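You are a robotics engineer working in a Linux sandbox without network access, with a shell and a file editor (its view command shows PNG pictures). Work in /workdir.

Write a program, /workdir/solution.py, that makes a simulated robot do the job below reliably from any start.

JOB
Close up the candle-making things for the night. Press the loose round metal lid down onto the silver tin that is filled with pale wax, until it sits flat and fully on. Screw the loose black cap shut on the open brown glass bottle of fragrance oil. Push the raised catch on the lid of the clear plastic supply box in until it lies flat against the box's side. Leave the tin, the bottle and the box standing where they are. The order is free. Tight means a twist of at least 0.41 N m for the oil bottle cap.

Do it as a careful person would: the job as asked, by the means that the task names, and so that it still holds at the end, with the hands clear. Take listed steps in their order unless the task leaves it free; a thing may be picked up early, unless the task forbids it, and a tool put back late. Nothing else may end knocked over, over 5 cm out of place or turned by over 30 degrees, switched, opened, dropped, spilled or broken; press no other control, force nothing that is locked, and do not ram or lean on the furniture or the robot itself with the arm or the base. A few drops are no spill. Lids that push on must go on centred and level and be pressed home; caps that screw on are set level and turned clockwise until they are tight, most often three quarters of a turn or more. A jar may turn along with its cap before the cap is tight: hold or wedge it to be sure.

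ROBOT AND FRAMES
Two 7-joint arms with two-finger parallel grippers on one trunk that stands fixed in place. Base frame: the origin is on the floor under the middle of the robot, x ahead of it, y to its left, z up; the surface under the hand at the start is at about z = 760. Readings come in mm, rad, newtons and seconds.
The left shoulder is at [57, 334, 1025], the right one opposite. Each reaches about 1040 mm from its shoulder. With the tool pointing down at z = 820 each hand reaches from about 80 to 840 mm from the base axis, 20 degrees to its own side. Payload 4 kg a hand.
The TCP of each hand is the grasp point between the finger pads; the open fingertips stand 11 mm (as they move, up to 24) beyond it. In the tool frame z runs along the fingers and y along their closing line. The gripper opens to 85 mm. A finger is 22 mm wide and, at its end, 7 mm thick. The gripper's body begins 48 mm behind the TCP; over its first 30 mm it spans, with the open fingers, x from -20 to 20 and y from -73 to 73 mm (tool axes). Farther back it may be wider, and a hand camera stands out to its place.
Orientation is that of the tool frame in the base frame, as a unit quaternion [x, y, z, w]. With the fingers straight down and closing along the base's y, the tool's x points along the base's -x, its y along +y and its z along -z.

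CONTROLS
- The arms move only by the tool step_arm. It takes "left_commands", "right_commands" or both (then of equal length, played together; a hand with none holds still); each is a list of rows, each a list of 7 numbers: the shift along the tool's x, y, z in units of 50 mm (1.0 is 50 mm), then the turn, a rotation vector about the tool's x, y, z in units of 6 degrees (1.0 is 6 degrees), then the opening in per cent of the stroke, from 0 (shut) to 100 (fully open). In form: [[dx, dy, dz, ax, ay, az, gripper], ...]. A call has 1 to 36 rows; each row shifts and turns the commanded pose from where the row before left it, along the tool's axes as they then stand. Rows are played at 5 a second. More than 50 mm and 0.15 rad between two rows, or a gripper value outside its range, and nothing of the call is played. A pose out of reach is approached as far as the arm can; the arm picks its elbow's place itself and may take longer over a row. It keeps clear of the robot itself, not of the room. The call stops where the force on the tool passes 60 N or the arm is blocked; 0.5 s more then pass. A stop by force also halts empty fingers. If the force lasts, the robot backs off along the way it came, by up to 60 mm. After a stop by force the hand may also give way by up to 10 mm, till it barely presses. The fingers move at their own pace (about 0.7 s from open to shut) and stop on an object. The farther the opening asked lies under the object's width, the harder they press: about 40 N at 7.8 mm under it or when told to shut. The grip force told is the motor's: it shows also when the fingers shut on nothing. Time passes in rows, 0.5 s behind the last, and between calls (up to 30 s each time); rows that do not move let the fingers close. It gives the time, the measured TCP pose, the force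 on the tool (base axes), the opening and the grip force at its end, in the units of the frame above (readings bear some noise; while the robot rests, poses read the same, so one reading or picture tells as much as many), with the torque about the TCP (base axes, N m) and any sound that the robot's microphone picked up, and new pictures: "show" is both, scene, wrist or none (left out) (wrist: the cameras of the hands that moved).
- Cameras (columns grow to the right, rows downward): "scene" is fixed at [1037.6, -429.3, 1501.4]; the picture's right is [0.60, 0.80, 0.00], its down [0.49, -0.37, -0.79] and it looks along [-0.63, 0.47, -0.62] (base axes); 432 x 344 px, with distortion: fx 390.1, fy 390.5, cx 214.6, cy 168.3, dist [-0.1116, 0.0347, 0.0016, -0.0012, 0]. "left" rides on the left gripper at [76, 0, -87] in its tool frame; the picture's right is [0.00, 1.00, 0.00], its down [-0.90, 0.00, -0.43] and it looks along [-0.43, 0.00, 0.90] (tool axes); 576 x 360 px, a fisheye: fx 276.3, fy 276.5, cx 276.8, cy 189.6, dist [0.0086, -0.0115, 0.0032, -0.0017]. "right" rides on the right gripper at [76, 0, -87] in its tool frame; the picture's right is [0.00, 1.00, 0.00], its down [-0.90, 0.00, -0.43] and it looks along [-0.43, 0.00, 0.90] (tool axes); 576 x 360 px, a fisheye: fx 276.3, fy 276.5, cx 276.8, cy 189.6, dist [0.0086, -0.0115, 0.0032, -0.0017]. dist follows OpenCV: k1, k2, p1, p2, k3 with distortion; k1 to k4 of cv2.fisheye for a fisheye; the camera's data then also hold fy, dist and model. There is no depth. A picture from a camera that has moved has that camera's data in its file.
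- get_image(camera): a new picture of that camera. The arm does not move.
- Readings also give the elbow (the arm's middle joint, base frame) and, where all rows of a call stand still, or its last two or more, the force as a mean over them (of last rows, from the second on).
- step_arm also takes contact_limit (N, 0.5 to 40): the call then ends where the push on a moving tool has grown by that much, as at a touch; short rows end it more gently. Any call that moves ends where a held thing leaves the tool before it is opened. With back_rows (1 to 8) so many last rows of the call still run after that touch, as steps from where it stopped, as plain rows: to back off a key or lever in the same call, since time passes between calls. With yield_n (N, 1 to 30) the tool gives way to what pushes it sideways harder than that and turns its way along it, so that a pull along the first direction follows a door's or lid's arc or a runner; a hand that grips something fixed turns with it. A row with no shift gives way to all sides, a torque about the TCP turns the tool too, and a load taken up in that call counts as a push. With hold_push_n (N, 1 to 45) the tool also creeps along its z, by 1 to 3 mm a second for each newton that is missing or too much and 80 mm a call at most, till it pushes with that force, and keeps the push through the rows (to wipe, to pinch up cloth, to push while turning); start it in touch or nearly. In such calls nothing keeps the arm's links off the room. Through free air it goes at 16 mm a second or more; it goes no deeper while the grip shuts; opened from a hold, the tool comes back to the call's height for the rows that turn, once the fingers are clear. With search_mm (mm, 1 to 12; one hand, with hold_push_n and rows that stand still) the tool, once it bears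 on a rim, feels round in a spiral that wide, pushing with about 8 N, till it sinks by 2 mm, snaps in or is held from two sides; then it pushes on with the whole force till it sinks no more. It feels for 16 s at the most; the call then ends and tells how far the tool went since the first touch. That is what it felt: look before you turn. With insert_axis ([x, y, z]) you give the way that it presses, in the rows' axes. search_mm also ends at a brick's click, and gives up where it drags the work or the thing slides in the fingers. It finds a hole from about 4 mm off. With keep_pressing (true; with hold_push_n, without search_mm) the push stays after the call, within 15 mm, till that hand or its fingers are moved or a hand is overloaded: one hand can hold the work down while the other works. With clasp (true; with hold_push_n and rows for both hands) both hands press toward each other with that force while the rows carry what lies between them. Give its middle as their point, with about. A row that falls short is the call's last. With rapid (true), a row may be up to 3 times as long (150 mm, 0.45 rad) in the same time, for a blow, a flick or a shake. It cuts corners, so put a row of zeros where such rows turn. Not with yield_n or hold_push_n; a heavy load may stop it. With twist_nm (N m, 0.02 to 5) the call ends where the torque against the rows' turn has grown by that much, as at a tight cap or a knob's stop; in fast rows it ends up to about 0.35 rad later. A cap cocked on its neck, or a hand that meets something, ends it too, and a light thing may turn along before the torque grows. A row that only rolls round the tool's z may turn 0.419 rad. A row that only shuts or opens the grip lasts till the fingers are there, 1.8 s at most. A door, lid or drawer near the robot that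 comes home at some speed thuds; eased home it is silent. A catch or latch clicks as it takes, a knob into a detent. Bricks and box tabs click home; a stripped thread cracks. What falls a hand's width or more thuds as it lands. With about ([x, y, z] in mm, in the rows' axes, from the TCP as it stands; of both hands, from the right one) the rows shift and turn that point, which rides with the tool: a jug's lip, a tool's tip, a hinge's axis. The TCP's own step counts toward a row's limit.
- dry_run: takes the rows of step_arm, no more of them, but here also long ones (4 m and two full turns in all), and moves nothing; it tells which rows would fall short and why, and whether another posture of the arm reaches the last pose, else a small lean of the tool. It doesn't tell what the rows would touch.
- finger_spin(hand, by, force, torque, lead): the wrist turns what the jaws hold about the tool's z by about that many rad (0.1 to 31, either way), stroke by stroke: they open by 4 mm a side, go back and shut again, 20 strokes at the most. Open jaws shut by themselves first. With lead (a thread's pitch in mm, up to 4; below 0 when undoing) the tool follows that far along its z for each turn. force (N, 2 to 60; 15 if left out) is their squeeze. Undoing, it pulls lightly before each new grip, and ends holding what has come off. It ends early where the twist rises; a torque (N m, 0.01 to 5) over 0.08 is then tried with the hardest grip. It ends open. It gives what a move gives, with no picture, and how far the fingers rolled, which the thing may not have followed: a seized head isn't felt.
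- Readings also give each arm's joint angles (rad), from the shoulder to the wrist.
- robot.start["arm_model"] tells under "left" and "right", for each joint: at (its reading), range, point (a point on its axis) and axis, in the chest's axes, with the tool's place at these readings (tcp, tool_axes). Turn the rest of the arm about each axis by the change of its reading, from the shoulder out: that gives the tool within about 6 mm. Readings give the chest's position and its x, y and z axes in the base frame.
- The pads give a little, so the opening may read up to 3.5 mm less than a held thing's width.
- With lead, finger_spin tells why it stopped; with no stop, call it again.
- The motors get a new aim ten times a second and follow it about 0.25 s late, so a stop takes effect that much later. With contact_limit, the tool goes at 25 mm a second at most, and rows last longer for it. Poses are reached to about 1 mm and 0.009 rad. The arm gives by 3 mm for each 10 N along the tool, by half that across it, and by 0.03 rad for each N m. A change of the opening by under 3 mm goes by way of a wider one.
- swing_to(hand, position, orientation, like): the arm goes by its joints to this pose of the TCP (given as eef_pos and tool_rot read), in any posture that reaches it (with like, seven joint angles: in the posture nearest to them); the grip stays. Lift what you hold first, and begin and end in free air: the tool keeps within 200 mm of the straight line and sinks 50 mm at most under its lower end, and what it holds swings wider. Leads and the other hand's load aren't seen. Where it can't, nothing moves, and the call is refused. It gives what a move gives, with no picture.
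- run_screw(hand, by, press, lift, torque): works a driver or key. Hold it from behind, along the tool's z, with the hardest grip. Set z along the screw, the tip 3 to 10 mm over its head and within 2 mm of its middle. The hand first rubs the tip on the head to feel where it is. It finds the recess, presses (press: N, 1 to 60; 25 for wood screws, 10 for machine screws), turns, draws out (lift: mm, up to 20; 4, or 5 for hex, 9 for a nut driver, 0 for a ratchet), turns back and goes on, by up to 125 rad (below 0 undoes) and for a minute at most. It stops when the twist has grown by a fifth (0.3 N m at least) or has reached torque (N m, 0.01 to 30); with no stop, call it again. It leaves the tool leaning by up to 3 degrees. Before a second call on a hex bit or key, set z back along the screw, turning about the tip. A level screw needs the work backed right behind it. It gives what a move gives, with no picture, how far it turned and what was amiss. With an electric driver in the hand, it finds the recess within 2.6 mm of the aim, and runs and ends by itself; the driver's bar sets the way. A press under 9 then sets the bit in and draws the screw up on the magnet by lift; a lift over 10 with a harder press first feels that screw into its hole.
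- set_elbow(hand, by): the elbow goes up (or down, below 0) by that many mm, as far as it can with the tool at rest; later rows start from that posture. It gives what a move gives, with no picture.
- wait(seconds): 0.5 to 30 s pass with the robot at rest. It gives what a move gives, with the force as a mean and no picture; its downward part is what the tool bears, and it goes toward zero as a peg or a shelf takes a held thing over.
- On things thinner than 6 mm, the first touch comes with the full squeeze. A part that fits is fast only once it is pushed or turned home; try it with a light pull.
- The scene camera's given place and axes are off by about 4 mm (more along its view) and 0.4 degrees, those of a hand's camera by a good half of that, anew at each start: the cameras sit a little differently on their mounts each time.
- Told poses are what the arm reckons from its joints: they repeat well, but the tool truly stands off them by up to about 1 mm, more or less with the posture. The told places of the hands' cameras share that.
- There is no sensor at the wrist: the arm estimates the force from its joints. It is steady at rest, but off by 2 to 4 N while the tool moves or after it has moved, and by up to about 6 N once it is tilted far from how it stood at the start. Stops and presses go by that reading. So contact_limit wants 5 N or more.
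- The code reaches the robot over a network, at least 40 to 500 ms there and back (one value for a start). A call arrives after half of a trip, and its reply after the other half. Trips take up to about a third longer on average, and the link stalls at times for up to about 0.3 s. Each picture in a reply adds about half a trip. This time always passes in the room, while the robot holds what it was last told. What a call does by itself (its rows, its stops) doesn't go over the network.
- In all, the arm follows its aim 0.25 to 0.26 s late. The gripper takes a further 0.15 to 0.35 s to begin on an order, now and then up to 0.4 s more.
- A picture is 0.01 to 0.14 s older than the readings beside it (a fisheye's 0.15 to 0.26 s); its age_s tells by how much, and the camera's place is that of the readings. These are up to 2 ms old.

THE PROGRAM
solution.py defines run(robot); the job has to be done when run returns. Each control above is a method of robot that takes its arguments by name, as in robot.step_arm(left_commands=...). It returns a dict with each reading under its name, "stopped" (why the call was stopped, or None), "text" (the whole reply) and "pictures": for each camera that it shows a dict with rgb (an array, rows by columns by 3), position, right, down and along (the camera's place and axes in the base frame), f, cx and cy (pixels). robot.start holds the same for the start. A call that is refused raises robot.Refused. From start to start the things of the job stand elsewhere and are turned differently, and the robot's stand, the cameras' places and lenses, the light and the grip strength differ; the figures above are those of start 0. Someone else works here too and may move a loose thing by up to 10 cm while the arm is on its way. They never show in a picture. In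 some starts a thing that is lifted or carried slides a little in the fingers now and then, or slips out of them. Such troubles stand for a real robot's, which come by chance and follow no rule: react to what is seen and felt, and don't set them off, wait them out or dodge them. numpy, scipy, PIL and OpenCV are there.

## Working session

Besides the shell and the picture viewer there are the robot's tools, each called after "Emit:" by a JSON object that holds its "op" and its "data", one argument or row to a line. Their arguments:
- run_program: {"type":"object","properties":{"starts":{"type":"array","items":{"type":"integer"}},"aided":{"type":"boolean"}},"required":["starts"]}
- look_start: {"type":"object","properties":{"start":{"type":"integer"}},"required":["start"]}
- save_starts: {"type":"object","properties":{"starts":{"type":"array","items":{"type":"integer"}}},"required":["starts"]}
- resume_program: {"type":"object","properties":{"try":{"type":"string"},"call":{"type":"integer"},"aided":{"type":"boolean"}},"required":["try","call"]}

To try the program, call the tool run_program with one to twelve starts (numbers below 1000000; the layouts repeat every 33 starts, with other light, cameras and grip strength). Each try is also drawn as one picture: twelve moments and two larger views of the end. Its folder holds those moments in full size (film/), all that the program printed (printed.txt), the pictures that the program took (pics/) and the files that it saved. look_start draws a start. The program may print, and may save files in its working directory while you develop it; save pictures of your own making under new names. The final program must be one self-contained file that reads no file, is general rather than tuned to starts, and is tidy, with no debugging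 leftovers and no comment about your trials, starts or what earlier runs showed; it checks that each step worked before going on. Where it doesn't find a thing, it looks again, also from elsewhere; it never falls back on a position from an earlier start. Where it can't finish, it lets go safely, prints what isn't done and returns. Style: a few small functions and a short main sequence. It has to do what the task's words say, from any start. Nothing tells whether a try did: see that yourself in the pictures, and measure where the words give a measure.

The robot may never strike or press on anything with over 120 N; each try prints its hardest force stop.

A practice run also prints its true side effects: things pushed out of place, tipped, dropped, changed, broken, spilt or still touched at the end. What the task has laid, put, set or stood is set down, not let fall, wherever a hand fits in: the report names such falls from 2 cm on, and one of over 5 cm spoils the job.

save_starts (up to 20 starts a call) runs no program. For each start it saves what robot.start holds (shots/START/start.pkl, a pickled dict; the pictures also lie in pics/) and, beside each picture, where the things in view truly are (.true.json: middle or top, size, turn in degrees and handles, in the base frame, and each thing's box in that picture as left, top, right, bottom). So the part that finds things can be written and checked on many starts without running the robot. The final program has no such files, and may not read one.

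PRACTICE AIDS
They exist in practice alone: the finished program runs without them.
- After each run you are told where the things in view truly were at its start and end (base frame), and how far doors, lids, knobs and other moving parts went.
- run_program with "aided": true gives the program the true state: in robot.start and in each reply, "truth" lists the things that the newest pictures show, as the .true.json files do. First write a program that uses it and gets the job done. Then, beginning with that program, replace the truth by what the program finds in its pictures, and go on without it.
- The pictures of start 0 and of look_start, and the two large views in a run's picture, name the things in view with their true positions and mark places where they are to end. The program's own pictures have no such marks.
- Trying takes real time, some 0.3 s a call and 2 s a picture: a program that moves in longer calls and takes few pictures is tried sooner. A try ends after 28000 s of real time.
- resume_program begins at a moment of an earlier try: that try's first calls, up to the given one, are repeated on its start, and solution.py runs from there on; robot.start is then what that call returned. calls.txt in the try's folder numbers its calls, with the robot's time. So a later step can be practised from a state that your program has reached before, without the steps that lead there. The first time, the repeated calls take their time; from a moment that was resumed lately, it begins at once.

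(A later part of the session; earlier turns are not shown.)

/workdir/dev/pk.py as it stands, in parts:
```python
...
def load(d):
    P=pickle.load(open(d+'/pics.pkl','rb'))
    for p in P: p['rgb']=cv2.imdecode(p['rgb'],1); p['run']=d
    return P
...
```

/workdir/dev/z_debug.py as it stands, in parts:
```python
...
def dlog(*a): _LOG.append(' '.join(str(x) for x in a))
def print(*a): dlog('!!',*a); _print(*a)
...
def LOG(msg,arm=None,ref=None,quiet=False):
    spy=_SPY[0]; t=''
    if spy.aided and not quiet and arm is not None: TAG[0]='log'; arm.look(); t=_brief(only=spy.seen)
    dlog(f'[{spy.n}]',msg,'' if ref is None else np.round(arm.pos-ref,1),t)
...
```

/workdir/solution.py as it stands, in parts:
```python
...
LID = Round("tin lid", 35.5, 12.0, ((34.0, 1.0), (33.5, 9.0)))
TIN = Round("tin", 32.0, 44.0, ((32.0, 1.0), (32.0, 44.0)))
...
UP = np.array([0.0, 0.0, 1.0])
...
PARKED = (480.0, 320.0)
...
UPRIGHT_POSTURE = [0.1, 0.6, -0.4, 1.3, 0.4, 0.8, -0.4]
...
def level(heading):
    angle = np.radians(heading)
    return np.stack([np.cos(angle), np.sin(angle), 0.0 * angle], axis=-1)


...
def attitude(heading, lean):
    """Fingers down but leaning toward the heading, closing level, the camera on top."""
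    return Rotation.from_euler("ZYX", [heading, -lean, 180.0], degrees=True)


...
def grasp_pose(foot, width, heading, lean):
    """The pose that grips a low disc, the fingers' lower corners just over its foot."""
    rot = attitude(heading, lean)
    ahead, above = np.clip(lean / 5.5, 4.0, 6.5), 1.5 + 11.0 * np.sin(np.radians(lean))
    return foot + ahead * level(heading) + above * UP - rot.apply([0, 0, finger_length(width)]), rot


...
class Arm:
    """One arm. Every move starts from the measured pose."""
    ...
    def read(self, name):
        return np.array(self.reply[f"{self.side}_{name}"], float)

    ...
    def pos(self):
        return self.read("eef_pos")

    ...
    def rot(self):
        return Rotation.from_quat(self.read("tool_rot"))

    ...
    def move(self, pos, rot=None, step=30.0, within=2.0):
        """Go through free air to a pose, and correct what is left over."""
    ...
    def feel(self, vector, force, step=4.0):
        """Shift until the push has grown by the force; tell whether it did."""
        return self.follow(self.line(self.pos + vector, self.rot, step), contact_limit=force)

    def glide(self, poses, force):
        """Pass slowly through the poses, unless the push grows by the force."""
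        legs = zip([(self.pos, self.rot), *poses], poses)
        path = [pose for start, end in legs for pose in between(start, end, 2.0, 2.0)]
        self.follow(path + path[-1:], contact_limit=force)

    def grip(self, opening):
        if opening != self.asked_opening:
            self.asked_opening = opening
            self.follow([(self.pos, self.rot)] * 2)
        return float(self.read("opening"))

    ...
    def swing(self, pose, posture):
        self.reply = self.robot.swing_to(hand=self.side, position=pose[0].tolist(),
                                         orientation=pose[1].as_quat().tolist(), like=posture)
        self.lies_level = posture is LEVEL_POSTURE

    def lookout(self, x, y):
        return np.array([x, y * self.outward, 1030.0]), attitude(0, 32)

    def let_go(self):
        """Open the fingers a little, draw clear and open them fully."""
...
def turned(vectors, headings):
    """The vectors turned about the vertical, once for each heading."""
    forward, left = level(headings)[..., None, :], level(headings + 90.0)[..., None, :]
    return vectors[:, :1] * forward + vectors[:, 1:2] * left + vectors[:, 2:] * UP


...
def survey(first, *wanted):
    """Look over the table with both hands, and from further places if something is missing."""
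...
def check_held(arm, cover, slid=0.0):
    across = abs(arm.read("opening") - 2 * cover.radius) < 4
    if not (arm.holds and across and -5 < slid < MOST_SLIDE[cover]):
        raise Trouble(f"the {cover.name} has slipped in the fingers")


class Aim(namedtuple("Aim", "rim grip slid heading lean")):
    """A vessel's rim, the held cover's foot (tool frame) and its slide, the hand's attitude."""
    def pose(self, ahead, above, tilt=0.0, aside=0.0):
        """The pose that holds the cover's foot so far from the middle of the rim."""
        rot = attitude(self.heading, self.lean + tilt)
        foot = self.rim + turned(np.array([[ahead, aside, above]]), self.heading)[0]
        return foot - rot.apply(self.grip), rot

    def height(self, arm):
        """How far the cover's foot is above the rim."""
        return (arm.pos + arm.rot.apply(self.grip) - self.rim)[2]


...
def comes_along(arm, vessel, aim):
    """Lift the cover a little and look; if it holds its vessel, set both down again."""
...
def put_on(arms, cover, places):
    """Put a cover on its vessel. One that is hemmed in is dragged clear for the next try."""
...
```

```bash
cd /workdir; cat dev/c_vision.py dev/z_debug.py; cat dev/build.sh
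```

```text
# ---------------------------------------------------------------- outlines in a picture

def pixels(picture, points):
    """The columns and rows at which a fisheye picture shows a table of points."""
    axes = np.array([picture["right"], picture["down"], picture["along"]])
    x, y, z = np.moveaxis((points - picture["position"]) @ axes.T, -1, 0)
    off_axis = np.hypot(x, y) + 1e-9
    angle = np.arctan2(off_axis, z)
    scale = angle * np.polyval([*picture["dist"][::-1], 1.0], angle ** 2) / off_axis
    return np.float32([picture["cx"] + picture["f"] * scale * x,
                       picture["cy"] + picture["fy"] * scale * y])


def brightness(picture, points):
    grey = np.log(picture["rgb"].mean(axis=-1, dtype=np.float32) + 10)
    columns, rows = pixels(picture, points)
    return cv2.remap(grey, columns, rows, cv2.INTER_CUBIC, borderMode=cv2.BORDER_REPLICATE)


def usual_brightness(picture):
    grey = np.log(picture["rgb"].mean(axis=-1) + 10)
    return np.median(grey[grey > 4.3])


def square(half, step):
    """A level table of points around the origin."""
    return np.moveaxis(np.mgrid[-half:half:step, -half:half:step, 0:1][..., 0], 0, -1)


def straight_edges(edges):
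    """Points along edges (start, end, normal) and their mirror images in y, and their normals."""
    points, normals = [], []
    for start, end, normal in edges:
        along = np.linspace(start, end, 1 + int(np.linalg.norm(np.subtract(end, start))))
        for mirror in ([1, 1, 1], [1, -1, 1]):
            points.append(along * mirror)
            normals.append(np.tile(np.multiply(normal, mirror), (len(along), 1)))
    return np.vstack(points), np.vstack(normals)


def turned(vectors, headings):
    """The vectors turned about the vertical, once for each heading."""
    forward, left = level(headings)[..., None, :], level(headings + 90.0)[..., None, :]
    return vectors[:, :1] * forward + vectors[:, 1:2] * left + vectors[:, 2:] * UP


def silhouette(picture, thing, foot, headings):
    """Points, from its foot, on a round thing's outline in a picture, and their outward normals."""
    normals, (radii, heights) = level(headings), np.array(thing.rings).T
    offset = foot - picture["position"]
    widest = ((radii + (normals @ offset)[:, None]) / (-offset[2] - heights)).argmax(axis=1)
    return radii[widest, None] * normals + heights[widest, None] * UP, normals


def step_fit(picture, points, normals, contrast=0.5):
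    """From -1 to 1, how clearly the picture grows paler along the normals."""
    step = brightness(picture, points + 0.8 * normals) - brightness(picture, points - 0.8 * normals)
    return np.tanh(step / contrast).mean(axis=-1)


def metal_fit(picture, points, normals):
    """How clearly smooth metal, paler or darker, meets the woven cloth along an outline."""
    inner, outer = (brightness(picture, points + gap * normals) for gap in (-0.8, 0.8))
    inner_grain, outer_grain = (np.minimum(np.abs(side[:, 2:] - side[:, :-2]), 0.15)
                                for side in (inner, outer))
    step = np.minimum(np.abs(ndimage.uniform_filter1d(outer - inner, 15)), 0.25)
    return 4 * (outer_grain - inner_grain).mean(axis=-1) + 2 * step.mean(axis=-1)


def search(score, guess, span):
    """The three numbers, within a span of the guess, that score best, and their score."""
    for step in (1.0, 0.35, 0.12):
        axes = [step * np.arange(-round(half / step), round(half / step) + 1) for half in span]
        tries = guess + np.stack(np.meshgrid(*axes), axis=-1).reshape(-1, 3)
        scores = score(tries)
        guess, span = tries[scores.argmax()], np.minimum(span, step)
    return guess, scores.max()


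def camera_error(picture, pos, rot):
    """How far a hand's camera sits off its told place, by the pads of the open fingers."""
    points, normals = (rot.apply(part) for part in straight_edges(PAD_EDGES))

    def score(errors):
        return step_fit(picture, pos + points - rot.apply(errors)[:, None], normals)

    return search(score, np.zeros(3), (6, 6, 7))[0]


def fit_round(picture, thing, foot, span, headings=np.arange(360.0)):
    """Where, within a span of the guess, a round thing's foot is; None if it is not there."""
    points, normals = silhouette(picture, thing, foot, headings)

    def score(feet):
        if thing in (CAP, BOTTLE):
            return step_fit(picture, feet[:, None] + points, normals)
        nearer = feet[:, 2] - foot[2]    # rings of glare inside the outline look like a farther one
        return metal_fit(picture, feet[:, None] + points, normals) + 0.012 * nearer

    found, fit = search(score, foot, span)
    SEEN(thing, foot, found, fit, span, len(headings))  #D
    luck = (360 / len(headings)) ** 0.37    # a part of an outline fits more easily by chance
    return found if fit > luck * LEAST_FIT[thing] else None


def leaning_side(picture, place):
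    """The heading from the tin to a lid that leans on it and hides the cloth's weave; else None."""
    normals, radii = level(np.arange(360.0)), np.arange(39, 46)[:, None, None]
    rings = brightness(picture, at(place, TABLE + TIN.height) + radii * normals)
    grain = np.minimum(np.abs(rings - np.roll(rings, 2, axis=1)), 0.15).mean(axis=0)
    grain = ndimage.uniform_filter1d(grain, 50, mode="wrap")
    smooth = np.maximum(0, 0.8 - grain / np.median(grain))
    dlog('   leaning', smooth.max().round(2), heading_of(smooth @ normals).round())  #D
    return heading_of(smooth @ normals) if smooth.max() > 0.3 else None


def shows_wax(picture, place):
    """Whether the top of the tin is mottled like wax, and not smooth like its lid."""
    top = brightness(picture, at(place, TABLE + TIN.height) + square(24, 1.0))
    mottle = ndimage.gaussian_filter(top, 1.5) - ndimage.gaussian_filter(top, 3.0)
    dlog('   mottle', mottle[15:-15, 15:-15].std().round(4))  #D
    return mottle[15:-15, 15:-15].std() > 0.01


def fit_box(picture, place):
    """The exact place of the box, from close above its catch."""
    points, normals = straight_edges(BOX_EDGES)

    def score(places):
        hinges = places * [1, 1, 0] + (TABLE + HINGE_HEIGHT) * UP
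        return step_fit(picture, hinges[:, None] + turned(points, places[:, 2]),
                        turned(normals, places[:, 2]), contrast=0.12)

    found, fit = search(score, place, (10, 16, 5))
    SEEN(BOX, place, found, fit)  #D
    if fit < LEAST_FIT[BOX]:
        raise Trouble("the box is not where it seemed to be")
    return found


def catch_stands_out(picture, place):
    """Whether the pale tab shows in front of the hinge, against the cloth on either side of it."""
    patch = np.mgrid[-11:-7:0.5, -4:4:0.5, 0:1].reshape(3, -1).T
    patches = np.array([turned(patch + [0, y, 0], place[2]) for y in (-26, -11, 11, 26)])
    shades = brightness(picture, at(place, TABLE + HINGE_HEIGHT) + patches).mean(axis=1)
    dlog('   tab', round(shades[1:3].mean() - shades[::3].mean(), 2))  #D
    return shades[1:3].mean() - shades[::3].mean() > 0.2


def held_foot(picture, cover, expected, heading):
    """Where the foot of the cover between the fingers is: it may have slid down in them."""
    arcs = heading + np.r_[-70:71, 110:251]
    foot = fit_round(picture, cover, expected - 3 * UP, (6, 5, 8), arcs)
    if foot is None:
        raise Trouble(f"the {cover.name} does not sit in the fingers as it should")
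    if cover == CAP and foot[2] > expected[2] - 3:    # it looks too small to tell a lesser slide
        sight = foot - picture["position"]
        foot += sight * (expected[2] - foot[2]) / sight[2]
    return foot


def cap_on_edge(picture, place):
    """The cap's place, facing along its axis, if from above it shows as a dark bar; else None."""
    points = at(place, TABLE + CAP.radius) + square(28, 0.5)
    dark = brightness(picture, points) < usual_brightness(picture) - 0.7
    bar = points[ndimage.binary_opening(dark, iterations=3)][:, :2]
    if len(bar) < 500:
        return None
    spreads, axes = np.linalg.eigh(np.cov(bar.T))
    width, length = np.sqrt(12 * spreads)
    dlog('   bar', round(width, 1), round(length, 1), bar.mean(axis=0).round(), np.degrees(np.arctan2(axes[1, 0], axes[0, 0])).round())  #D
    if not 1.4 * width < length < 2.6 * CAP.radius:
        return None
    return at(bar.mean(axis=0), heading_of(axes[:, 0]))


def bottle_ahead(picture, place, heading):
    """Whether the dark cap and neck show at their place, seen from the side."""
    columns = [np.linspace((-8, y, 62), (-8, y, 82), 20) for y in (-7, 7)]
    points = at(place, TABLE) + np.array([turned(column, heading) for column in columns])
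    shades = np.percentile(brightness(picture, points), 75, axis=1) - usual_brightness(picture)
    dlog('   ahead', shades.round(2))  #D
    return shades.max() < -0.4


# ---------------------------------------------------------------- finding things on the table

def plan_view(picture, height):
    """The picture as a map of the level at that height: 0 for the cloth, and its slopes."""
    view = brightness(picture, MAP + (TABLE + height) * UP)
    slopes = [ndimage.gaussian_filter(view, 0.8, order=order) for order in ((1, 0), (0, 1))]
    slope = slopes[0] + 1j * slopes[1]
    return view - usual_brightness(picture), slope / np.hypot(np.abs(slope), 0.03)


def mean_over(field, points, weights=1.0):
    """For each cell of a map, the weighted mean of the field at these offsets from it."""
    cells = np.round(points[:, :2] / CELL).astype(int)
    half = np.abs(cells).max()
    kernel = np.zeros((2 * half + 1, 2 * half + 1), np.complex64)
    np.add.at(kernel, tuple((half - cells).T), weights)
    return signal.fftconvolve(field, kernel, "same").real / len(points)


def circles(radii):
    return np.vstack([radius * level(np.arange(0.0, 360.0, 3.0)) for radius in radii])


def roundness(slope, radii):
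    """A map of how well the edges, light or dark, run round circles of these radii."""
    points = circles(radii)
    return mean_over(slope ** 2, points, np.exp(-2j * np.arctan2(points[:, 1], points[:, 0])))


def dark_spots(picture, height, radius):
    dark = np.clip((-plan_view(picture, height)[0] - 0.4) / 0.5, 0, 1)
    return (mean_over(dark, circles(radius * np.arange(0.3, 0.85, 0.1)))
            - mean_over(dark, circles(radius * np.arange(1.3, 1.75, 0.1))))


def evidence(picture, thing):
    """Maps of how much each spot looks like the thing; for the box, one for each heading."""
    if thing == CAP:
        return [dark_spots(picture, CAP.height - 3, CAP.radius)]
    if thing == BOTTLE:
        return [dark_spots(picture, BOTTLE.height - 20, BOTTLE.radius)]
    if thing == LID:
        return [roundness(plan_view(picture, LID.height)[1], (31.0, 34.0))]
    if thing == TIN:
        view, slope = plan_view(picture, TIN.height)
        paleness = np.clip(mean_over(view, circles(range(6, 22, 3))), -0.6, 0.2)
        return [roundness(slope, (31.5,)) * (1 + 1.5 * paleness)]
    slope = plan_view(picture, HINGE_HEIGHT)[1]
    points, normals = (turned(part, BOX_HEADINGS) for part in straight_edges(BOX_EDGES))
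    return [mean_over(slope, p, n[:, 0] - 1j * n[:, 1]) for p, n in zip(points, normals)]


def in_view(picture, height):
    """A map of what lies well inside the picture and is not behind the fingers."""
    columns, rows = pixels(picture, MAP + (TABLE + height) * UP)
    aside, down = np.abs(columns - picture["cx"]), rows - picture["cy"]
    return (rows > 10) & (np.hypot(aside, down) < 260) & (down < np.where(aside < 75, 130, 25))


def consensus(pictures, thing):
    """The evidence of all the pictures that show each spot; few pictures count for less."""
    seen = np.array([[in_view(picture, thing.height)] for picture in pictures])
    maps = ndimage.maximum_filter([evidence(picture, thing) for picture in pictures], (1, 1, 3, 3))
    return (maps * seen).sum(axis=0) / np.maximum(seen.sum(axis=0), 2.5)


def locate(pictures):
    """The places of the things that can be made out, each outside of those found before it."""
    places = {}
    for thing, least in LEAST_EVIDENCE.items():
        gaps = obstacles(places).query(MAP + (TABLE + 6) * UP, distance_upper_bound=11)[0]
        scores = consensus(pictures, thing) * (gaps > 10) * IN_REACH
        turn, row, column = np.unravel_index(scores.argmax(), scores.shape)
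        FOUND(thing, MAP[row, column], scores)  #D
        if scores.max() > least:
            places[thing] = at(MAP[row, column], BOX_HEADINGS[turn] if thing == BOX else 0.0)
    return places


def survey(first, *wanted):
    """Look over the table with both hands, and from further places if something is missing."""
    pictures = []
    for spots in LOOKOUTS:
        for arm in (first, first.partner):
            for spot in spots:
                arm.move(*arm.lookout(*spot), step=45.0, within=5.0)
                TAG[0] = 'survey'  #D
                pictures.append(arm.look())
        places = locate(pictures)
        if {TIN, BOTTLE, BOX, *wanted} <= set(places):
            break
    return places


import pickle as _pk
TRUTH={}; TAG=['']; _PICS=[]; _CALLS=[]; _SPY=[None]
_LOG=[]; _print=print
def dlog(*a): _LOG.append(' '.join(str(x) for x in a))
def print(*a): dlog('!!',*a); _print(*a)
def _brief(names=('tin lid','lavender tin candle','oil bottle cap','fragrance oil bottle','supply box catch'),only=None):
    out=[]
    for n in names:
        t=TRUTH.get(n)
        if t and (only is None or n in only): out.append(f"{n.split()[-1]} {[int(v) for v in t.get('pivot',t['centre'])]}"+(f" a{t['now']}" if 'now' in t else f" y{t['yaw']:.0f} t{t['tilt']}"))
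    return '; '.join(out)
class Spy:
    def __init__(s,r): s.r=r; s.start=r.start; s.Refused=r.Refused; s.last=r.start; s.aided='truth' in r.start; s.note(r.start); s.n=0
    def note(s,r):
        s.seen=[t['name'] for t in r.get('truth') or []]
        for t in r.get('truth') or []: TRUTH[t['name']]=t
        for l in r['text'].split('\n'):
            if not l.startswith(('stops so far','taken','time:','left_','right_','chest','left joints','right joints','truth','pictures')) and 'changed by as much' not in l and l.strip(): dlog(f"   >> [{getattr(s,'n',0)}]",l[:220])
    def __getattr__(s,k):
        def f(**kw):
            r=getattr(s.r,k)(**kw); s.n+=1; s.note(r); _CALLS.append((s.n,k,kw,{a:b for a,b in r.items() if a not in ('pictures','truth','text')}))
            if k=='get_image':
                c=kw['camera']; p=dict(r['pictures'][c]); p.update(cam=c,tag=TAG[0],truth=dict(TRUTH),seen=s.seen,n=s.n)
                if c!='scene': p.update(tcp=s.last[c+'_eef_pos'],rot=s.last[c+'_tool_rot'],opening=s.last[c+'_opening'])
                p['rgb']=cv2.imencode('.png',p['rgb'])[1]; _PICS.append(p); TAG[0]=''
            elif k!='dry_run': s.last=r
            return r
        return f
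def LOG(msg,arm=None,ref=None,quiet=False):
    spy=_SPY[0]; t=''
    if spy.aided and not quiet and arm is not None: TAG[0]='log'; arm.look(); t=_brief(only=spy.seen)
    dlog(f'[{spy.n}]',msg,'' if ref is None else np.round(arm.pos-ref,1),t)
NAMES={LID:'tin lid',TIN:'lavender tin candle',CAP:'oil bottle cap',BOTTLE:'fragrance oil bottle',BOX:'supply box catch'}
def _true(thing):
    t=TRUTH.get(NAMES[thing])
    if t is None: return np.full(3,np.nan)
    if thing==BOX: return np.array([*t['pivot'][:2],np.degrees(np.arctan2(t['axis'][1],t['axis'][0]))-90])
    return np.array(t['centre'])-thing.height/2*UP
def SEEN(thing,guess,found,fit,span=None,n=0):
    dlog(f'   [{_SPY[0].n}] fit',thing.name,n,f'{fit:.2f}','moved',(found-guess).round(1),'err',(found-_true(thing)).round(1))
def FOUND(thing,xy,scores):
    m=scores.max(0); far=m[np.linalg.norm(MAP-xy,axis=-1)>40].max()
    t=f"{thing.name.split()[-1]} {m.max():.2f}/{far:.2f} e{np.linalg.norm((xy-_true(thing))[:2]):.0f}" if TRUTH else f"{thing.name.split()[-1]} {m.max():.2f}/{far:.2f} {xy[:2].round()}"
    if thing==TIN: dlog('survey')
    _LOG[-1]+=' | '+t
_run=run
def run(robot):
    _SPY[0]=Spy(robot)
    try: _run(_SPY[0])
    finally:
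        if _SPY[0].aided:
            for c in ('scene',): TAG[0]='end'; _SPY[0].get_image(camera=c)
            dlog('END',_brief(),'t',_SPY[0].last['time'])
        open('log.txt','w').write('\n'.join(_LOG)+'\n')
        _pk.dump(_CALLS,open('calls.pkl','wb'))
        _pk.dump(_PICS,open('pics.pkl','wb'))

#!/bin/bash
# usage: build.sh truth | debug | final
cd /workdir/dev
case $1 in
 truth) cat a_head.py b_motion.py c_truth.py d_tasks.py z_debug.py > ../solution.py;;
 debug) cat a_head.py b_motion.py c_vision.py d_tasks.py z_debug.py > ../solution.py;;
 final) cat a_head.py b_motion.py c_vision.py d_tasks.py | grep -v '#D$' > ../solution.py;;
esac
python3 -m py_compile ../solution.py && wc -l ../solution.py
```

```bash
cd /workdir; cat runs/075_start250/printed.txt; sed -n 30,110p runs/075_start250/calls.txt | cut -c1-200
```

```text
Trouble with pressing the lid on the tin: the lid lay tilted at the tin
Done with screwing the cap on the bottle: it resists with 0.59 N m
Done with pushing in the box's catch: it lies flat
Trouble with pressing the lid on the tin: the lid lay tilted at the tin
Trouble with pressing the lid on the tin: the lid lay tilted at the tin
Trouble with pressing the lid on the tin: the lid lay tilted at the tin
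Trouble with pressing the lid on the tin: the lid lay tilted at the tin
Done with pressing the lid on the tin: all round it stands -0.9 to -0.7 mm over its seat
30 54.8 s step_arm
31 56.9 s step_arm
32 58.5 s step_arm
33 60.1 s step_arm
34 62.0 s step_arm
35 62.1 s get_image
36 63.1 s step_arm
37 64.1 s step_arm
38 68.4 s step_arm
39 69.6 s step_arm
40 70.9 s step_arm
41 72.3 s step_arm
42 73.5 s step_arm
43 75.0 s step_arm
44 76.4 s step_arm
45 77.5 s step_arm
46 78.5 s step_arm
47 80.5 s step_arm
48 81.9 s step_arm
49 83.1 s step_arm
50 84.0 s step_arm
51 85.0 s step_arm
52 85.9 s step_arm
53 87.5 s step_arm
54 89.7 s step_arm
55 90.8 s step_arm
56 90.9 s get_image
57 93.0 s step_arm
58 95.1 s step_arm
59 95.2 s get_image
60 96.4 s step_arm
61 99.9 s step_arm
62 106.3 s step_arm
63 107.2 s step_arm
64 109.1 s step_arm
65 110.7 s step_arm
66 111.6 s step_arm
67 113.6 s step_arm
68 113.6 s get_image
69 115.4 s step_arm
70 119.2 s step_arm
71 120.7 s step_arm
72 122.1 s step_arm
73 123.2 s step_arm
74 123.3 s get_image
75 125.4 s step_arm
76 126.4 s step_arm
77 127.5 s step_arm
78 128.5 s step_arm
79 131.1 s step_arm
80 132.1 s step_arm
81 133.0 s step_arm
82 135.3 s step_arm
83 136.3 s step_arm
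84 137.2 s step_arm
85 140.1 s step_arm
86 141.3 s step_arm
87 142.4 s step_arm
88 144.7 s step_arm
89 145.6 s step_arm
90 146.6 s step_arm
91 149.3 s step_arm
92 150.6 s step_arm
93 152.4 s step_arm
94 154.7 s step_arm
95 157.3 s step_arm
96 158.2 s step_arm
97 159.6 s step_arm
98 160.9 s step_arm
99 163.1 s step_arm
100 168.5 s step_arm
101 169.8 s step_arm
102 171.6 s step_arm
103 172.9 s step_arm
104 175.2 s step_arm
105 176.5 s swing_to
106 179.0 s step_arm
107 179.1 s get_image
108 180.9 s step_arm
109 180.9 s get_image
110 183.3 s step_arm
```

```bash
cd /workdir; cp -r dev dev_bak9 2>/dev/null; bash dev/build.sh debug; cat >> solution.py <<'EOF'

def hook_lid(arm, aim, side):
    dlog('heading', aim.heading, 'lean', aim.lean, 'rim', aim.rim.round(1), 'grip', aim.grip.round(1), 'slid', aim.slid)
    arm.move(*aim.pose(0, 14, aside=12), step=15.0, within=1.0)
    LOG('above', arm)
    arm.feel(-22 * UP, 7.0, 1.5)
    LOG(f'touched {aim.height(arm):.1f} F {arm.read("ft_force")}', arm)
    check_held(arm, LID, aim.slid + aim.height(arm))
    rim = aim.height(arm)
    aim = aim._replace(rim=aim.rim + aim.height(arm) * UP)
    hook = [(-9, 3, 0), (-9, 3, 12), (3, 3, 12), (4, -2, 2)]
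    for p in [aim.pose(0, 3, aside=12)] + [aim.pose(side * ahead, above, side * tilt) for ahead, above, tilt in hook]:
        arm.glide([p], 15.0)
        LOG(f'leg {(arm.pos-p[0]).round(1)} F {arm.read("ft_force")} {arm.reply["stopped"]}', arm)
    aim = aim._replace(rim=aim.rim + 4 * side * level(aim.heading))
    for tilt, force in ((2, 5.0), (-6, 10.0)):
        arm.glide([aim.pose(0, aim.height(arm), tilt * side)], 15.0)
        arm.feel(-(7 + aim.height(arm)) * UP, force, 1.0)
        LOG(f'hook {side} tilt {tilt} rim {rim:.1f} slid {aim.slid:.1f} sunk {-aim.height(arm):.1f}', arm)
        if aim.height(arm) < -5.5:
            return True
        if aim.height(arm) > -1.5:
            break
    return comes_along(arm, TIN, aim)

def _run(robot):
    arms = [Arm(robot, "left"), Arm(robot, "right")]
    for arm, partner in zip(arms, arms[::-1]):
        arm.partner = partner
        arm.swing(arm.lookout(*PARKED), UPRIGHT_POSTURE)
    places = survey(arms[0], LID)
    try:
        put_on(arms, LID, places)
    except Trouble as t:
        print(t)
EOF
```

```text
1337 ../solution.py
```

Emit:
{"op": "run_program", "data": {
  "starts": [250],
  "aided": true
}}

```text
start 250: the program ran to its end; ended at 136 s after 97 calls; force stops 0; side effects: none; picture: runs/076_start250/film.png
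truly, at the start (base frame, mm): lavender tin candle middle [790.0, 66.0, 782.0], turned -4.0 degrees; fragrance oil bottle middle [760.0, -89.0, 800.0], turned -17.0 degrees; supply box catch middle [698.0, -270.0, 813.0], turned to 80.0 degrees (shut 0.0, open 80.0); dye bottle cap middle [739.0, -339.0, 805.0], turned -176.0 degrees; dye bottle middle [738.0, -321.0, 805.0], turned -176.0 degrees; dye bottle cap middle [737.0, -267.0, 805.0], turned -178.0 degrees; dye bottle cap middle [730.0, -344.0, 774.0], turned 3.0 degrees; supply box lid middle [769.0, -270.0, 829.0], turned to -0.0 degrees (shut 0.0, open 115.0); dye bottle middle [729.0, -326.0, 774.0], turned 3.0 degrees; dye bottle middle [737.0, -249.0, 805.0], turned -178.0 degrees; dye bottle cap middle [727.0, -283.0, 774.0], turned -178.0 degrees; dye bottle middle [727.0, -265.0, 774.0], turned -178.0 degrees; long tealight wick middle [772.0, -310.0, 810.0], turned -90.0 degrees; dye bottle cap middle [757.0, -348.0, 774.0], turned 2.0 degrees; dye bottle middle [757.0, -330.0, 774.0], turned 2.0 degrees; lift-out tray middle [770.0, -270.0, 804.0], turned -90.0 degrees
truly, at the end (base frame, mm): lavender tin candle middle [719.0, 57.0, 782.0], turned -1.0 degrees; fragrance oil bottle middle [760.0, -89.0, 800.0], turned -17.0 degrees; supply box catch middle [698.0, -270.0, 813.0], turned to 80.0 degrees (shut 0.0, open 80.0); tin lid middle [718.0, 56.0, 802.0], turned -91.0 degrees; oil bottle cap middle [680.0, -20.0, 766.0], turned -90.0 degrees; tabbed wick middle [886.0, 96.0, 790.0], turned -90.0 degrees; tabbed wick middle [895.0, 162.0, 790.0], turned -90.0 degrees; tabbed wick middle [922.0, 121.0, 790.0], turned -90.0 degrees; tabbed wick middle [932.0, 143.0, 790.0], turned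 -90.0 degrees; long tealight wick middle [738.0, -198.0, 810.0], turned -90.0 degrees; dye bottle middle [737.0, -205.0, 774.0], turned 172.0 degrees; fluted tart mould middle [915.0, 220.0, 770.0], turned -90.0 degrees; beeswax lump middle [775.0, -201.0, 774.0], turned -90.0 degrees; wick centring bar middle [975.0, 90.0, 761.0], turned -85.0 degrees; dye bottle cap middle [734.0, -222.0, 774.0], turned 172.0 degrees; dye bottle middle [779.0, -231.0, 805.0], turned 12.0 degrees
truly, parts that move: supply box catch turns from 0 (shut) to 80 (open) degrees: 80 at the start, 80 to 80 on the way, 80 at the end; supply box lid turns from 0 (shut) to 115 (open) degrees: -0 at the start, -0 to -0 on the way, -0 at the end
```

```bash
cd /workdir; cat runs/076_start250/log.txt | cut -c1-260; ls runs/075_start250
```

```text
survey | tin 0.89/0.26 e2 | box 0.66/0.43 e2 | bottle 0.84/0.26 e5 | lid 0.57/0.26 e1 | cap 0.93/0.34 e3
tin lid by left 32
   [16] fit tin 360 0.47 moved [-1.  1.  0.] err [-2.5 -0.5  0. ]
   [19] fit tin 151 0.32 moved [-2.4 -2.4  0. ] err [70.1  6.1  0. ]
   [22] fit tin 360 0.23 moved [-13.6  12.9   0. ] err [58.9 21.4  0. ]
survey | tin 0.88/0.27 e2 | box 0.63/0.40 e3 | bottle 0.84/0.26 e6 | lid 0.58/0.26 e1 | cap 0.93/0.36 e3
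   [37] fit tin 360 0.51 moved [0.  0.7 0. ] err [-1.5  0.7  0. ]
   [40] fit tin 151 0.64 moved [ 0.4 -0.8  0. ] err [-1.1 -0.1  0. ]
[53] facing tin [64.0, 63.2, 62.8] -23 -> -16.3  lid [680, 150, 766] y-90 t0; candle [715, 58, 782] y-2 t0; cap [680, -20, 766] y-90 t0; bottle [760, -89, 800] y-17 t0; catch [706, -270, 812] a80.0
   facing: was -0.7 is -0.7
   [56] fit tin lid 360 0.48 moved [-0.6 -0.6  0. ] err [-1.6 -0.6  0. ]
[69] facing tin lid [70.8, 70.8, 68.9] -24 -> -14.5  lid [680, 149, 766] y-90 t0; candle [715, 58, 782] y-2 t0; cap [680, -20, 766] y-90 t0; bottle [760, -89, 800] y-17 t0; catch [706, -270, 812] a80.0
   facing: was -0.5 is -0.5
[71] gripped 68.9  
   [74] fit tin 360 0.44 moved [0.1 0.1 0. ] err [-1.4 -0.2  0. ]
   [74] fit tin lid 282 0.59 moved [1.  0.  1.5] err [-0.6 -0.4 -1.4]
   [77] fit tin 151 0.56 moved [-1.  0.  0.] err [-2.4 -0.2  0. ]
heading -16.284342096614825 lean 32 rim [713.6  57.8 804. ] grip [-8.8 -0.4 20.5] slid 1.4700000000000273
[79] above  lid [717, 69, 825] y-92 t0; candle [715, 58, 782] y-2 t0; cap [680, -20, 766] y-90 t0; bottle [760, -89, 800] y-17 t0; catch [706, -270, 812] a80.0
[81] touched -1.1 F [ 1.2 -1.  -0.2]  lid [717, 69, 810] y-92 t1; candle [716, 58, 782] y-2 t0; cap [680, -20, 766] y-90 t0; bottle [760, -89, 800] y-17 t0; catch [706, -270, 812] a80.0
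[83] leg [-0.6 -0.  -0.7] F [ 0.6 -2.7 -2. ] None  lid [717, 70, 812] y-91 t0; candle [716, 58, 782] y-2 t0; cap [680, -20, 766] y-90 t0; bottle [760, -89, 800] y-17 t0; catch [706, -270, 812] a80.0
[85] leg [1.  0.5 0.1] F [ 0.4 -1.8 -3.1] None  lid [707, 61, 813] y-91 t0; candle [716, 58, 782] y-2 t0; cap [680, -20, 766] y-90 t0; bottle [760, -89, 800] y-17 t0; catch [706, -270, 812] a80.0
[87] leg [-0.1 -0.7  0.6] F [ 0.7 -3.3 -2.7] None  lid [705, 60, 814] y-92 t12; candle [716, 58, 782] y-2 t0; cap [680, -20, 766] y-90 t0; bottle [760, -89, 800] y-17 t0; catch [706, -270, 812] a80.0
[89] leg [-0.1 -0.3  0.2] F [ 0.6 -1.6 -2.4] None  lid [716, 57, 813] y-92 t12; candle [718, 56, 782] y-2 t0; cap [680, -20, 766] y-90 t0; bottle [760, -89, 800] y-17 t0; catch [706, -270, 812] a80.0
[91] leg [-0.6  1.   0.1] F [ 1.4 -4.4 -0.9] None  lid [718, 58, 808] y-91 t2; candle [718, 57, 782] y-1 t0; cap [680, -20, 766] y-90 t0; bottle [760, -89, 800] y-17 t0; catch [706, -270, 812] a80.0
[94] hook 1 tilt 2 rim -1.1 slid 1.5 sunk 6.8  lid [719, 56, 803] y-91 t2; candle [719, 57, 782] y-1 t0; cap [680, -20, 766] y-90 t0; bottle [760, -89, 800] y-17 t0; catch [706, -270, 812] a80.0
END lid [718, 56, 802] y-91 t0; candle [719, 57, 782] y-1 t0; cap [680, -20, 766] y-90 t0; bottle [760, -89, 800] y-17 t0; catch [706, -270, 812] a80.0 t 135.8
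calls.txt
film
film.png
pics
printed.txt
solution.py
```

```bash
cd /workdir; cat >> solution.py <<'EOF'

def _run(robot):
    arms = [Arm(robot, "left"), Arm(robot, "right")]
    for arm, partner in zip(arms, arms[::-1]):
        arm.partner = partner
    arm = min(arms, key=lambda a: a.pos[2])
    arm.asked_opening, arm.load, arm.camera_errors = 0.0, LID, [np.zeros(3)]
    heading, lean, _ = arm.rot.as_euler("ZYX", degrees=True)
    lean = -lean
    grip = attitude(heading, lean).inv().apply(-grasp_pose(np.zeros(3), 71, heading, lean)[0] - 1.5*UP)
    foot = arm.pos + arm.rot.apply(grip)
    rim = foot - turned(np.array([[-25., 0, 16]]), heading)[0]
    LOG(f'start {arm.side} w {arm.read("opening")} joints {arm.read("joint angles")}', arm)
    try:
        print(hook_lid(arm, Aim(rim, grip, 1.5, heading, lean), 1))
    except Trouble as t:
        print(t)
EOF
```

```text
(no output)
```

Emit:
{"op": "resume_program", "data": {
  "try": "075_start250",
  "call": 59,
  "aided": true
}}

```text
start 250: the program ran to its end; ended at 114 s after 20 calls; force stops 0; side effects: frosted candle/cap is still touched; picture: runs/077_start250/film.png
truly, at the start (base frame, mm): lavender tin candle middle [790.0, 66.0, 782.0], turned -4.0 degrees; fragrance oil bottle middle [760.0, -89.0, 800.0], turned -17.0 degrees; supply box catch middle [698.0, -270.0, 813.0], turned to 80.0 degrees (shut 0.0, open 80.0); dye bottle cap middle [739.0, -339.0, 805.0], turned -176.0 degrees; dye bottle middle [738.0, -321.0, 805.0], turned -176.0 degrees; dye bottle cap middle [737.0, -267.0, 805.0], turned -178.0 degrees; dye bottle cap middle [730.0, -344.0, 774.0], turned 3.0 degrees; supply box lid middle [769.0, -270.0, 829.0], turned to -0.0 degrees (shut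 0.0, open 115.0); dye bottle middle [729.0, -326.0, 774.0], turned 3.0 degrees; dye bottle middle [737.0, -249.0, 805.0], turned -178.0 degrees; dye bottle cap middle [727.0, -283.0, 774.0], turned -178.0 degrees; dye bottle middle [727.0, -265.0, 774.0], turned -178.0 degrees; long tealight wick middle [772.0, -310.0, 810.0], turned -90.0 degrees; dye bottle cap middle [757.0, -348.0, 774.0], turned 2.0 degrees; dye bottle middle [757.0, -330.0, 774.0], turned 2.0 degrees; lift-out tray middle [770.0, -270.0, 804.0], turned -90.0 degrees
truly, at the end (base frame, mm): lavender tin candle middle [792.0, 64.0, 782.0], turned -2.0 degrees; fragrance oil bottle middle [760.0, -89.0, 800.0], turned -17.0 degrees; supply box catch middle [698.0, -270.0, 813.0], turned to 80.0 degrees (shut 0.0, open 80.0); tin lid middle [792.0, 64.0, 803.0], turned -92.0 degrees; tabbed wick middle [886.0, 96.0, 790.0], turned -90.0 degrees; oil bottle cap middle [680.0, -20.0, 766.0], turned -90.0 degrees; tabbed wick middle [895.0, 162.0, 790.0], turned -90.0 degrees; tabbed wick middle [922.0, 121.0, 790.0], turned -90.0 degrees; tabbed wick middle [932.0, 143.0, 790.0], turned -90.0 degrees; wick centring bar middle [975.0, 90.0, 761.0], turned -85.0 degrees; fluted tart mould middle [915.0, 220.0, 770.0], turned -90.0 degrees; wick centring bar middle [1005.0, 90.0, 761.0], turned -94.0 degrees; long tealight wick middle [738.0, -198.0, 810.0], turned -90.0 degrees; beeswax lump middle [775.0, -201.0, 774.0], turned -90.0 degrees; dye bottle middle [737.0, -205.0, 774.0], turned 172.0 degrees; fluted tart mould middle [915.0, 300.0, 770.0], turned -90.0 degrees
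truly, parts that move: supply box catch turns from 0 (shut) to 80 (open) degrees: 80 at the start, 80 to 80 on the way, 80 at the end; supply box lid turns from 0 (shut) to 115 (open) degrees: -0 at the start, -0 to -0 on the way, -0 at the end
True
```

```bash
cd /workdir; cat runs/077_start250/log.txt | cut -c1-200; ls runs/075_start250/pics | head -40 | tr '\n' ' '
```

```text
[1] start left w 68.9 joints [ 0.19   0.925 -0.332  1.293  0.639  0.45  -0.517]  lid [765, 73, 828] y-92 t0; candle [790, 65, 782] y-4 t0; cap [680, -20, 766] y-90 t0; bottle [760, -89, 800] y-17 t0; 
heading -17.803975474771683 lean 32.11739245450002 rim [787.3  64.7 804.2] grip [-9.7 -0.  20. ] slid 1.5
[4] above  lid [792, 77, 826] y-92 t0; candle [790, 65, 782] y-4 t0; cap [680, -20, 766] y-90 t0; bottle [760, -89, 800] y-17 t0; catch [706, -270, 812] a80.0
[6] touched -1.8 F [-0.5 -0.8  5.8]  lid [793, 77, 810] y-92 t0; candle [790, 65, 782] y-4 t0; cap [680, -20, 766] y-90 t0; bottle [760, -89, 800] y-17 t0; catch [706, -270, 812] a80.0
[8] leg [ 0.1  0.1 -2.9] F [ 0.2 -1.6  2.7] None  lid [793, 76, 810] y-92 t0; candle [790, 65, 782] y-4 t0; cap [680, -20, 766] y-90 t0; bottle [760, -89, 800] y-17 t0; catch [706, -270, 812] a80.0
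[10] leg [-0.9  0.9 -2.7] F [ 0.9 -1.4  1.3] None  lid [780, 69, 810] y-92 t0; candle [790, 65, 782] y-4 t0; cap [680, -20, 766] y-90 t0; bottle [760, -89, 800] y-17 t0; catch [706, -270, 812] a80.0
[12] leg [-0.4 -0.6 -0.5] F [ 0.2 -3.  -2.4] None  lid [779, 67, 813] y-92 t12; candle [790, 65, 782] y-4 t0; cap [680, -20, 766] y-90 t0; bottle [760, -89, 800] y-17 t0; catch [706, -270, 812] a80.0
[14] leg [ 0.6 -0.4 -0.2] F [ 0.5 -2.2 -3.5] None  lid [791, 64, 813] y-92 t12; candle [792, 64, 782] y-2 t0; cap [680, -20, 766] y-90 t0; bottle [760, -89, 800] y-17 t0; catch [706, -270, 812] a80.0
[16] leg [0.2 0.4 0.3] F [ 0.6 -2.  -1.3] None  lid [793, 64, 808] y-91 t2; candle [793, 64, 782] y-2 t0; cap [680, -20, 766] y-90 t0; bottle [760, -89, 800] y-17 t0; catch [706, -270, 812] a80.0
[19] hook 1 tilt 2 rim -1.8 slid 1.5 sunk 6.9  lid [792, 64, 803] y-92 t2; candle [792, 64, 782] y-2 t0; cap [680, -20, 766] y-90 t0; bottle [760, -89, 800] y-17 t0; catch [706, -270, 812] a80.0
!! True
END lid [792, 64, 803] y-92 t2; candle [792, 64, 782] y-2 t0; cap [680, -20, 766] y-90 t0; bottle [760, -89, 800] y-17 t0; catch [706, -270, 812] a80.0 t 114.2
000_left.json 000_left.png 000_right.json 000_right.png 000_scene.json 000_scene.png 006_left.json 006_left.png 008_left.json 008_left.png 011_left.json 011_left.png 013_right.json 013_right.png 015_right.json 015_right.png 018_right.json 018_right.png 022_left.json 022_left.png 026_left.json 026_left.png 044_left.json 044_left.png 070_left.json 070_left.png 074_left.json 074_left.png 086_left.json 086_left.png 093_left.json 093_left.png 133_left.json 133_left.png 135_left.json 135_left.png 137_left.json 137_left.png 139_right.json 139_right.png 
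```

```bash
cd /workdir; cat > dev/off.py <<'EOF'
import glob,pickle,numpy as np
from scipy.spatial.transform import Rotation as R
out=[]
for f in sorted(glob.glob('runs/*/calls.pkl')):
    n=int(f.split('/')[1][:3])
    if n<50: continue
    C=pickle.load(open(f,'rb'))
    for i,(k,name,kw,r) in enumerate(C):
        if name=='step_arm' and kw.get('contact_limit')==15.0 and i and C[i-1][2].get('contact_limit')==7.0:
            side='left' if 'left_commands' in kw else 'right'
            rows=np.array(kw[side+'_commands'])
            if len(rows)<20 or np.abs(rows[:,3:6]).sum()<2: continue
            p=C[i-1][3]; pos=np.array(p[side+'_eef_pos']); rot=R.from_quat(p[side+'_tool_rot'])
            for row in rows:
                pos=pos+rot.apply(row[:3]*50); rot=rot*R.from_rotvec(row[3:6]*6,degrees=True)
            dz=(np.array(r[side+'_eef_pos'])-pos)[2]
            Fz=p[side+'_ft_force'][2]-C[i-2][3][side+'_ft_force'][2]
            out.append((f.split('/')[1],round(dz,1),round(Fz,1),len(rows),bool(r['stopped'])))
print(len(out))
print(' '.join(f'{a[:3]}/{a[9:]}:{b}/{c}' for a,b,c,d,e in out[-90:]))
dz=np.array([o[1] for o in out]); print(np.percentile(dz,[0,10,25,50,75,90,100]))
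EOF
python3 dev/off.py
```

```text
22
054/145:-0.9/1.4 054/146:-0.0/0.9 054/147:-0.2/4.2 054/148:-0.5/1.4 054/149:-0.2/0.6 054/150:-0.1/0.2 054/151:-0.3/3.2 054/153:0.7/0.1 054/154:0.0/2.9 054/155:-0.8/1.5 054/156:-0.4/2.0 054/157:-0.4/-0.1 056/146:-0.8/1.0 056/148:-0.7/1.2 056/149:-0.7/1.3 056/150:0.0/1.6 056/153:-0.1/3.3 056/156:0.0/2.8 056/158:-0.2/1.2 057/147:-0.4/-0.5 058/29:0.5/1.2 072/240:-0.5/1.0
[-0.9   -0.79  -0.5   -0.25  -0.025  0.     0.7  ]
```

```bash
cd /workdir; bash dev/build.sh debug; cat >> solution.py <<'EOF'

def _run(robot):
    arms = [Arm(robot, "left"), Arm(robot, "right")]
    arm = min(arms, key=lambda a: a.pos[2])
    arm.asked_opening, arm.load, arm.camera_errors = 0.0, LID, [np.zeros(3)]
    LOG(f'start {arm.pos} F {arm.read("ft_force")} {robot.start["stopped"]}', arm)
EOF
```

```text
1337 ../solution.py
```

Emit:
{"op": "resume_program", "data": {
  "try": "075_start250",
  "call": 62,
  "aided": true
}}

```text
start 250: the program ran to its end; ended at 106 s after 2 calls; force stops 0; side effects: frosted candle/cap is still touched; picture: runs/078_start250/film.png
truly, at the start (base frame, mm): lavender tin candle middle [790.0, 66.0, 782.0], turned -4.0 degrees; fragrance oil bottle middle [760.0, -89.0, 800.0], turned -17.0 degrees; supply box catch middle [698.0, -270.0, 813.0], turned to 80.0 degrees (shut 0.0, open 80.0); dye bottle cap middle [739.0, -339.0, 805.0], turned -176.0 degrees; dye bottle middle [738.0, -321.0, 805.0], turned -176.0 degrees; dye bottle cap middle [737.0, -267.0, 805.0], turned -178.0 degrees; dye bottle cap middle [730.0, -344.0, 774.0], turned 3.0 degrees; supply box lid middle [769.0, -270.0, 829.0], turned to -0.0 degrees (shut 0.0, open 115.0); dye bottle middle [729.0, -326.0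, 774.0], turned 3.0 degrees; dye bottle middle [737.0, -249.0, 805.0], turned -178.0 degrees; dye bottle cap middle [727.0, -283.0, 774.0], turned -178.0 degrees; dye bottle middle [727.0, -265.0, 774.0], turned -178.0 degrees; long tealight wick middle [772.0, -310.0, 810.0], turned -90.0 degrees; dye bottle cap middle [757.0, -348.0, 774.0], turned 2.0 degrees; dye bottle middle [757.0, -330.0, 774.0], turned 2.0 degrees; lift-out tray middle [770.0, -270.0, 804.0], turned -90.0 degrees
truly, at the end (base frame, mm): lavender tin candle middle [787.0, 54.0, 783.0], turned -3.0 degrees; fragrance oil bottle middle [760.0, -89.0, 800.0], turned -17.0 degrees; supply box catch middle [698.0, -270.0, 813.0], turned to 80.0 degrees (shut 0.0, open 80.0); tin lid middle [792.0, 63.0, 811.0], turned -93.0 degrees; tabbed wick middle [886.0, 96.0, 790.0], turned -90.0 degrees; oil bottle cap middle [680.0, -20.0, 766.0], turned -90.0 degrees; tabbed wick middle [895.0, 162.0, 790.0], turned -90.0 degrees; tabbed wick middle [922.0, 121.0, 790.0], turned -90.0 degrees; tabbed wick middle [932.0, 143.0, 790.0], turned -90.0 degrees; wick centring bar middle [975.0, 90.0, 761.0], turned -85.0 degrees; fluted tart mould middle [915.0, 220.0, 770.0], turned -90.0 degrees; wick centring bar middle [1005.0, 90.0, 761.0], turned -94.0 degrees; long tealight wick middle [738.0, -198.0, 810.0], turned -90.0 degrees; beeswax lump middle [775.0, -201.0, 774.0], turned -90.0 degrees; dye bottle middle [737.0, -205.0, 774.0], turned 172.0 degrees; fluted tart mould middle [915.0, 300.0, 770.0], turned -90.0 degrees
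truly, parts that move: supply box catch turns from 0 (shut) to 80 (open) degrees: 80 at the start, 80 to 80 on the way, 80 at the end; supply box lid turns from 0 (shut) to 115 (open) degrees: -0 at the start, -0 to -0 on the way, -0 at the end
```

```bash
cd /workdir; python3 - <<'EOF'
p='dev/d_tasks.py'; s=open(p).read()
old='''    hook = [(-9, 3, 0), (-9, 3, 12), (3, 3, 12), (4, -2, 2)]
    arm.glide([aim.pose(0, 3, aside=12)]
              + [aim.pose(side * ahead, above, side * tilt) for ahead, above, tilt in hook], 15.0)
'''
new='''    arm.move(*aim.pose(0, 7, aside=12), step=5.0)    # a lid that bears on the rim drags the tin
    hook = [(-9, 3, 0), (-9, 3, 12), (3, 3, 12), (4, -2, 2)]
    arm.glide([aim.pose(side * ahead, above, side * tilt) for ahead, above, tilt in hook], 15.0)
    LOG('hooked', arm, aim.pose(4 * side, -2, 2 * side)[0])  #D
'''
assert old in s; open(p,'w').write(s.replace(old,new))
EOF
bash dev/build.sh debug; cat >> solution.py <<'EOF'

def _run(robot):
    arms = [Arm(robot, "left"), Arm(robot, "right")]
    for arm, partner in zip(arms, arms[::-1]):
        arm.partner = partner
    arm = min(arms, key=lambda a: a.pos[2])
    arm.asked_opening, arm.load, arm.camera_errors = 0.0, LID, [np.zeros(3)]
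    heading, lean, _ = arm.rot.as_euler("ZYX", degrees=True)
    lean = -lean
    grip = attitude(heading, lean).inv().apply(-grasp_pose(np.zeros(3), 71, heading, lean)[0] - 1.5*UP)
    foot = arm.pos + arm.rot.apply(grip)
    rim = foot - turned(np.array([[-25., 0, 16]]), heading)[0]
    try:
        print(hook_lid(arm, Aim(rim, grip, 1.5, heading, lean), 1))
        arm.let_go()
    except Trouble as t:
        print(t)
EOF
```

```text
1338 ../solution.py
```

Emit:
{"op": "resume_program", "data": {
  "try": "075_start250",
  "call": 59,
  "aided": true
}}

```text
start 250: the program ran to its end; ended at 114 s after 12 calls; force stops 0; side effects: none; picture: runs/079_start250/film.png
truly, at the start (base frame, mm): lavender tin candle middle [790.0, 66.0, 782.0], turned -4.0 degrees; fragrance oil bottle middle [760.0, -89.0, 800.0], turned -17.0 degrees; supply box catch middle [698.0, -270.0, 813.0], turned to 80.0 degrees (shut 0.0, open 80.0); dye bottle cap middle [739.0, -339.0, 805.0], turned -176.0 degrees; dye bottle middle [738.0, -321.0, 805.0], turned -176.0 degrees; dye bottle cap middle [737.0, -267.0, 805.0], turned -178.0 degrees; dye bottle cap middle [730.0, -344.0, 774.0], turned 3.0 degrees; supply box lid middle [769.0, -270.0, 829.0], turned to -0.0 degrees (shut 0.0, open 115.0); dye bottle middle [729.0, -326.0, 774.0], turned 3.0 degrees; dye bottle middle [737.0, -249.0, 805.0], turned -178.0 degrees; dye bottle cap middle [727.0, -283.0, 774.0], turned -178.0 degrees; dye bottle middle [727.0, -265.0, 774.0], turned -178.0 degrees; long tealight wick middle [772.0, -310.0, 810.0], turned -90.0 degrees; dye bottle cap middle [757.0, -348.0, 774.0], turned 2.0 degrees; dye bottle middle [757.0, -330.0, 774.0], turned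 2.0 degrees; lift-out tray middle [770.0, -270.0, 804.0], turned -90.0 degrees
truly, at the end (base frame, mm): lavender tin candle middle [793.0, 64.0, 782.0], turned -2.0 degrees; fragrance oil bottle middle [760.0, -89.0, 800.0], turned -17.0 degrees; supply box catch middle [698.0, -270.0, 813.0], turned to 80.0 degrees (shut 0.0, open 80.0); tin lid middle [793.0, 64.0, 802.0], turned -92.0 degrees; tabbed wick middle [886.0, 96.0, 790.0], turned -90.0 degrees; tabbed wick middle [895.0, 162.0, 790.0], turned -90.0 degrees; oil bottle cap middle [680.0, -20.0, 766.0], turned -90.0 degrees; tabbed wick middle [922.0, 121.0, 790.0], turned -90.0 degrees; tabbed wick middle [932.0, 143.0, 790.0], turned -90.0 degrees; wick centring bar middle [975.0, 90.0, 761.0], turned -85.0 degrees; fluted tart mould middle [915.0, 220.0, 770.0], turned -90.0 degrees; wick centring bar middle [1005.0, 90.0, 761.0], turned -94.0 degrees; long tealight wick middle [738.0, -198.0, 810.0], turned -90.0 degrees; beeswax lump middle [775.0, -201.0, 774.0], turned -90.0 degrees; dye bottle middle [737.0, -205.0, 774.0], turned 172.0 degrees; fluted tart mould middle [915.0, 300.0, 770.0], turned -90.0 degrees
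truly, parts that move: supply box catch turns from 0 (shut) to 80 (open) degrees: 80 at the start, 80 to 80 on the way, 80 at the end; supply box lid turns from 0 (shut) to 115 (open) degrees: -0 at the start, -0 to -0 on the way, -0 at the end
True
```

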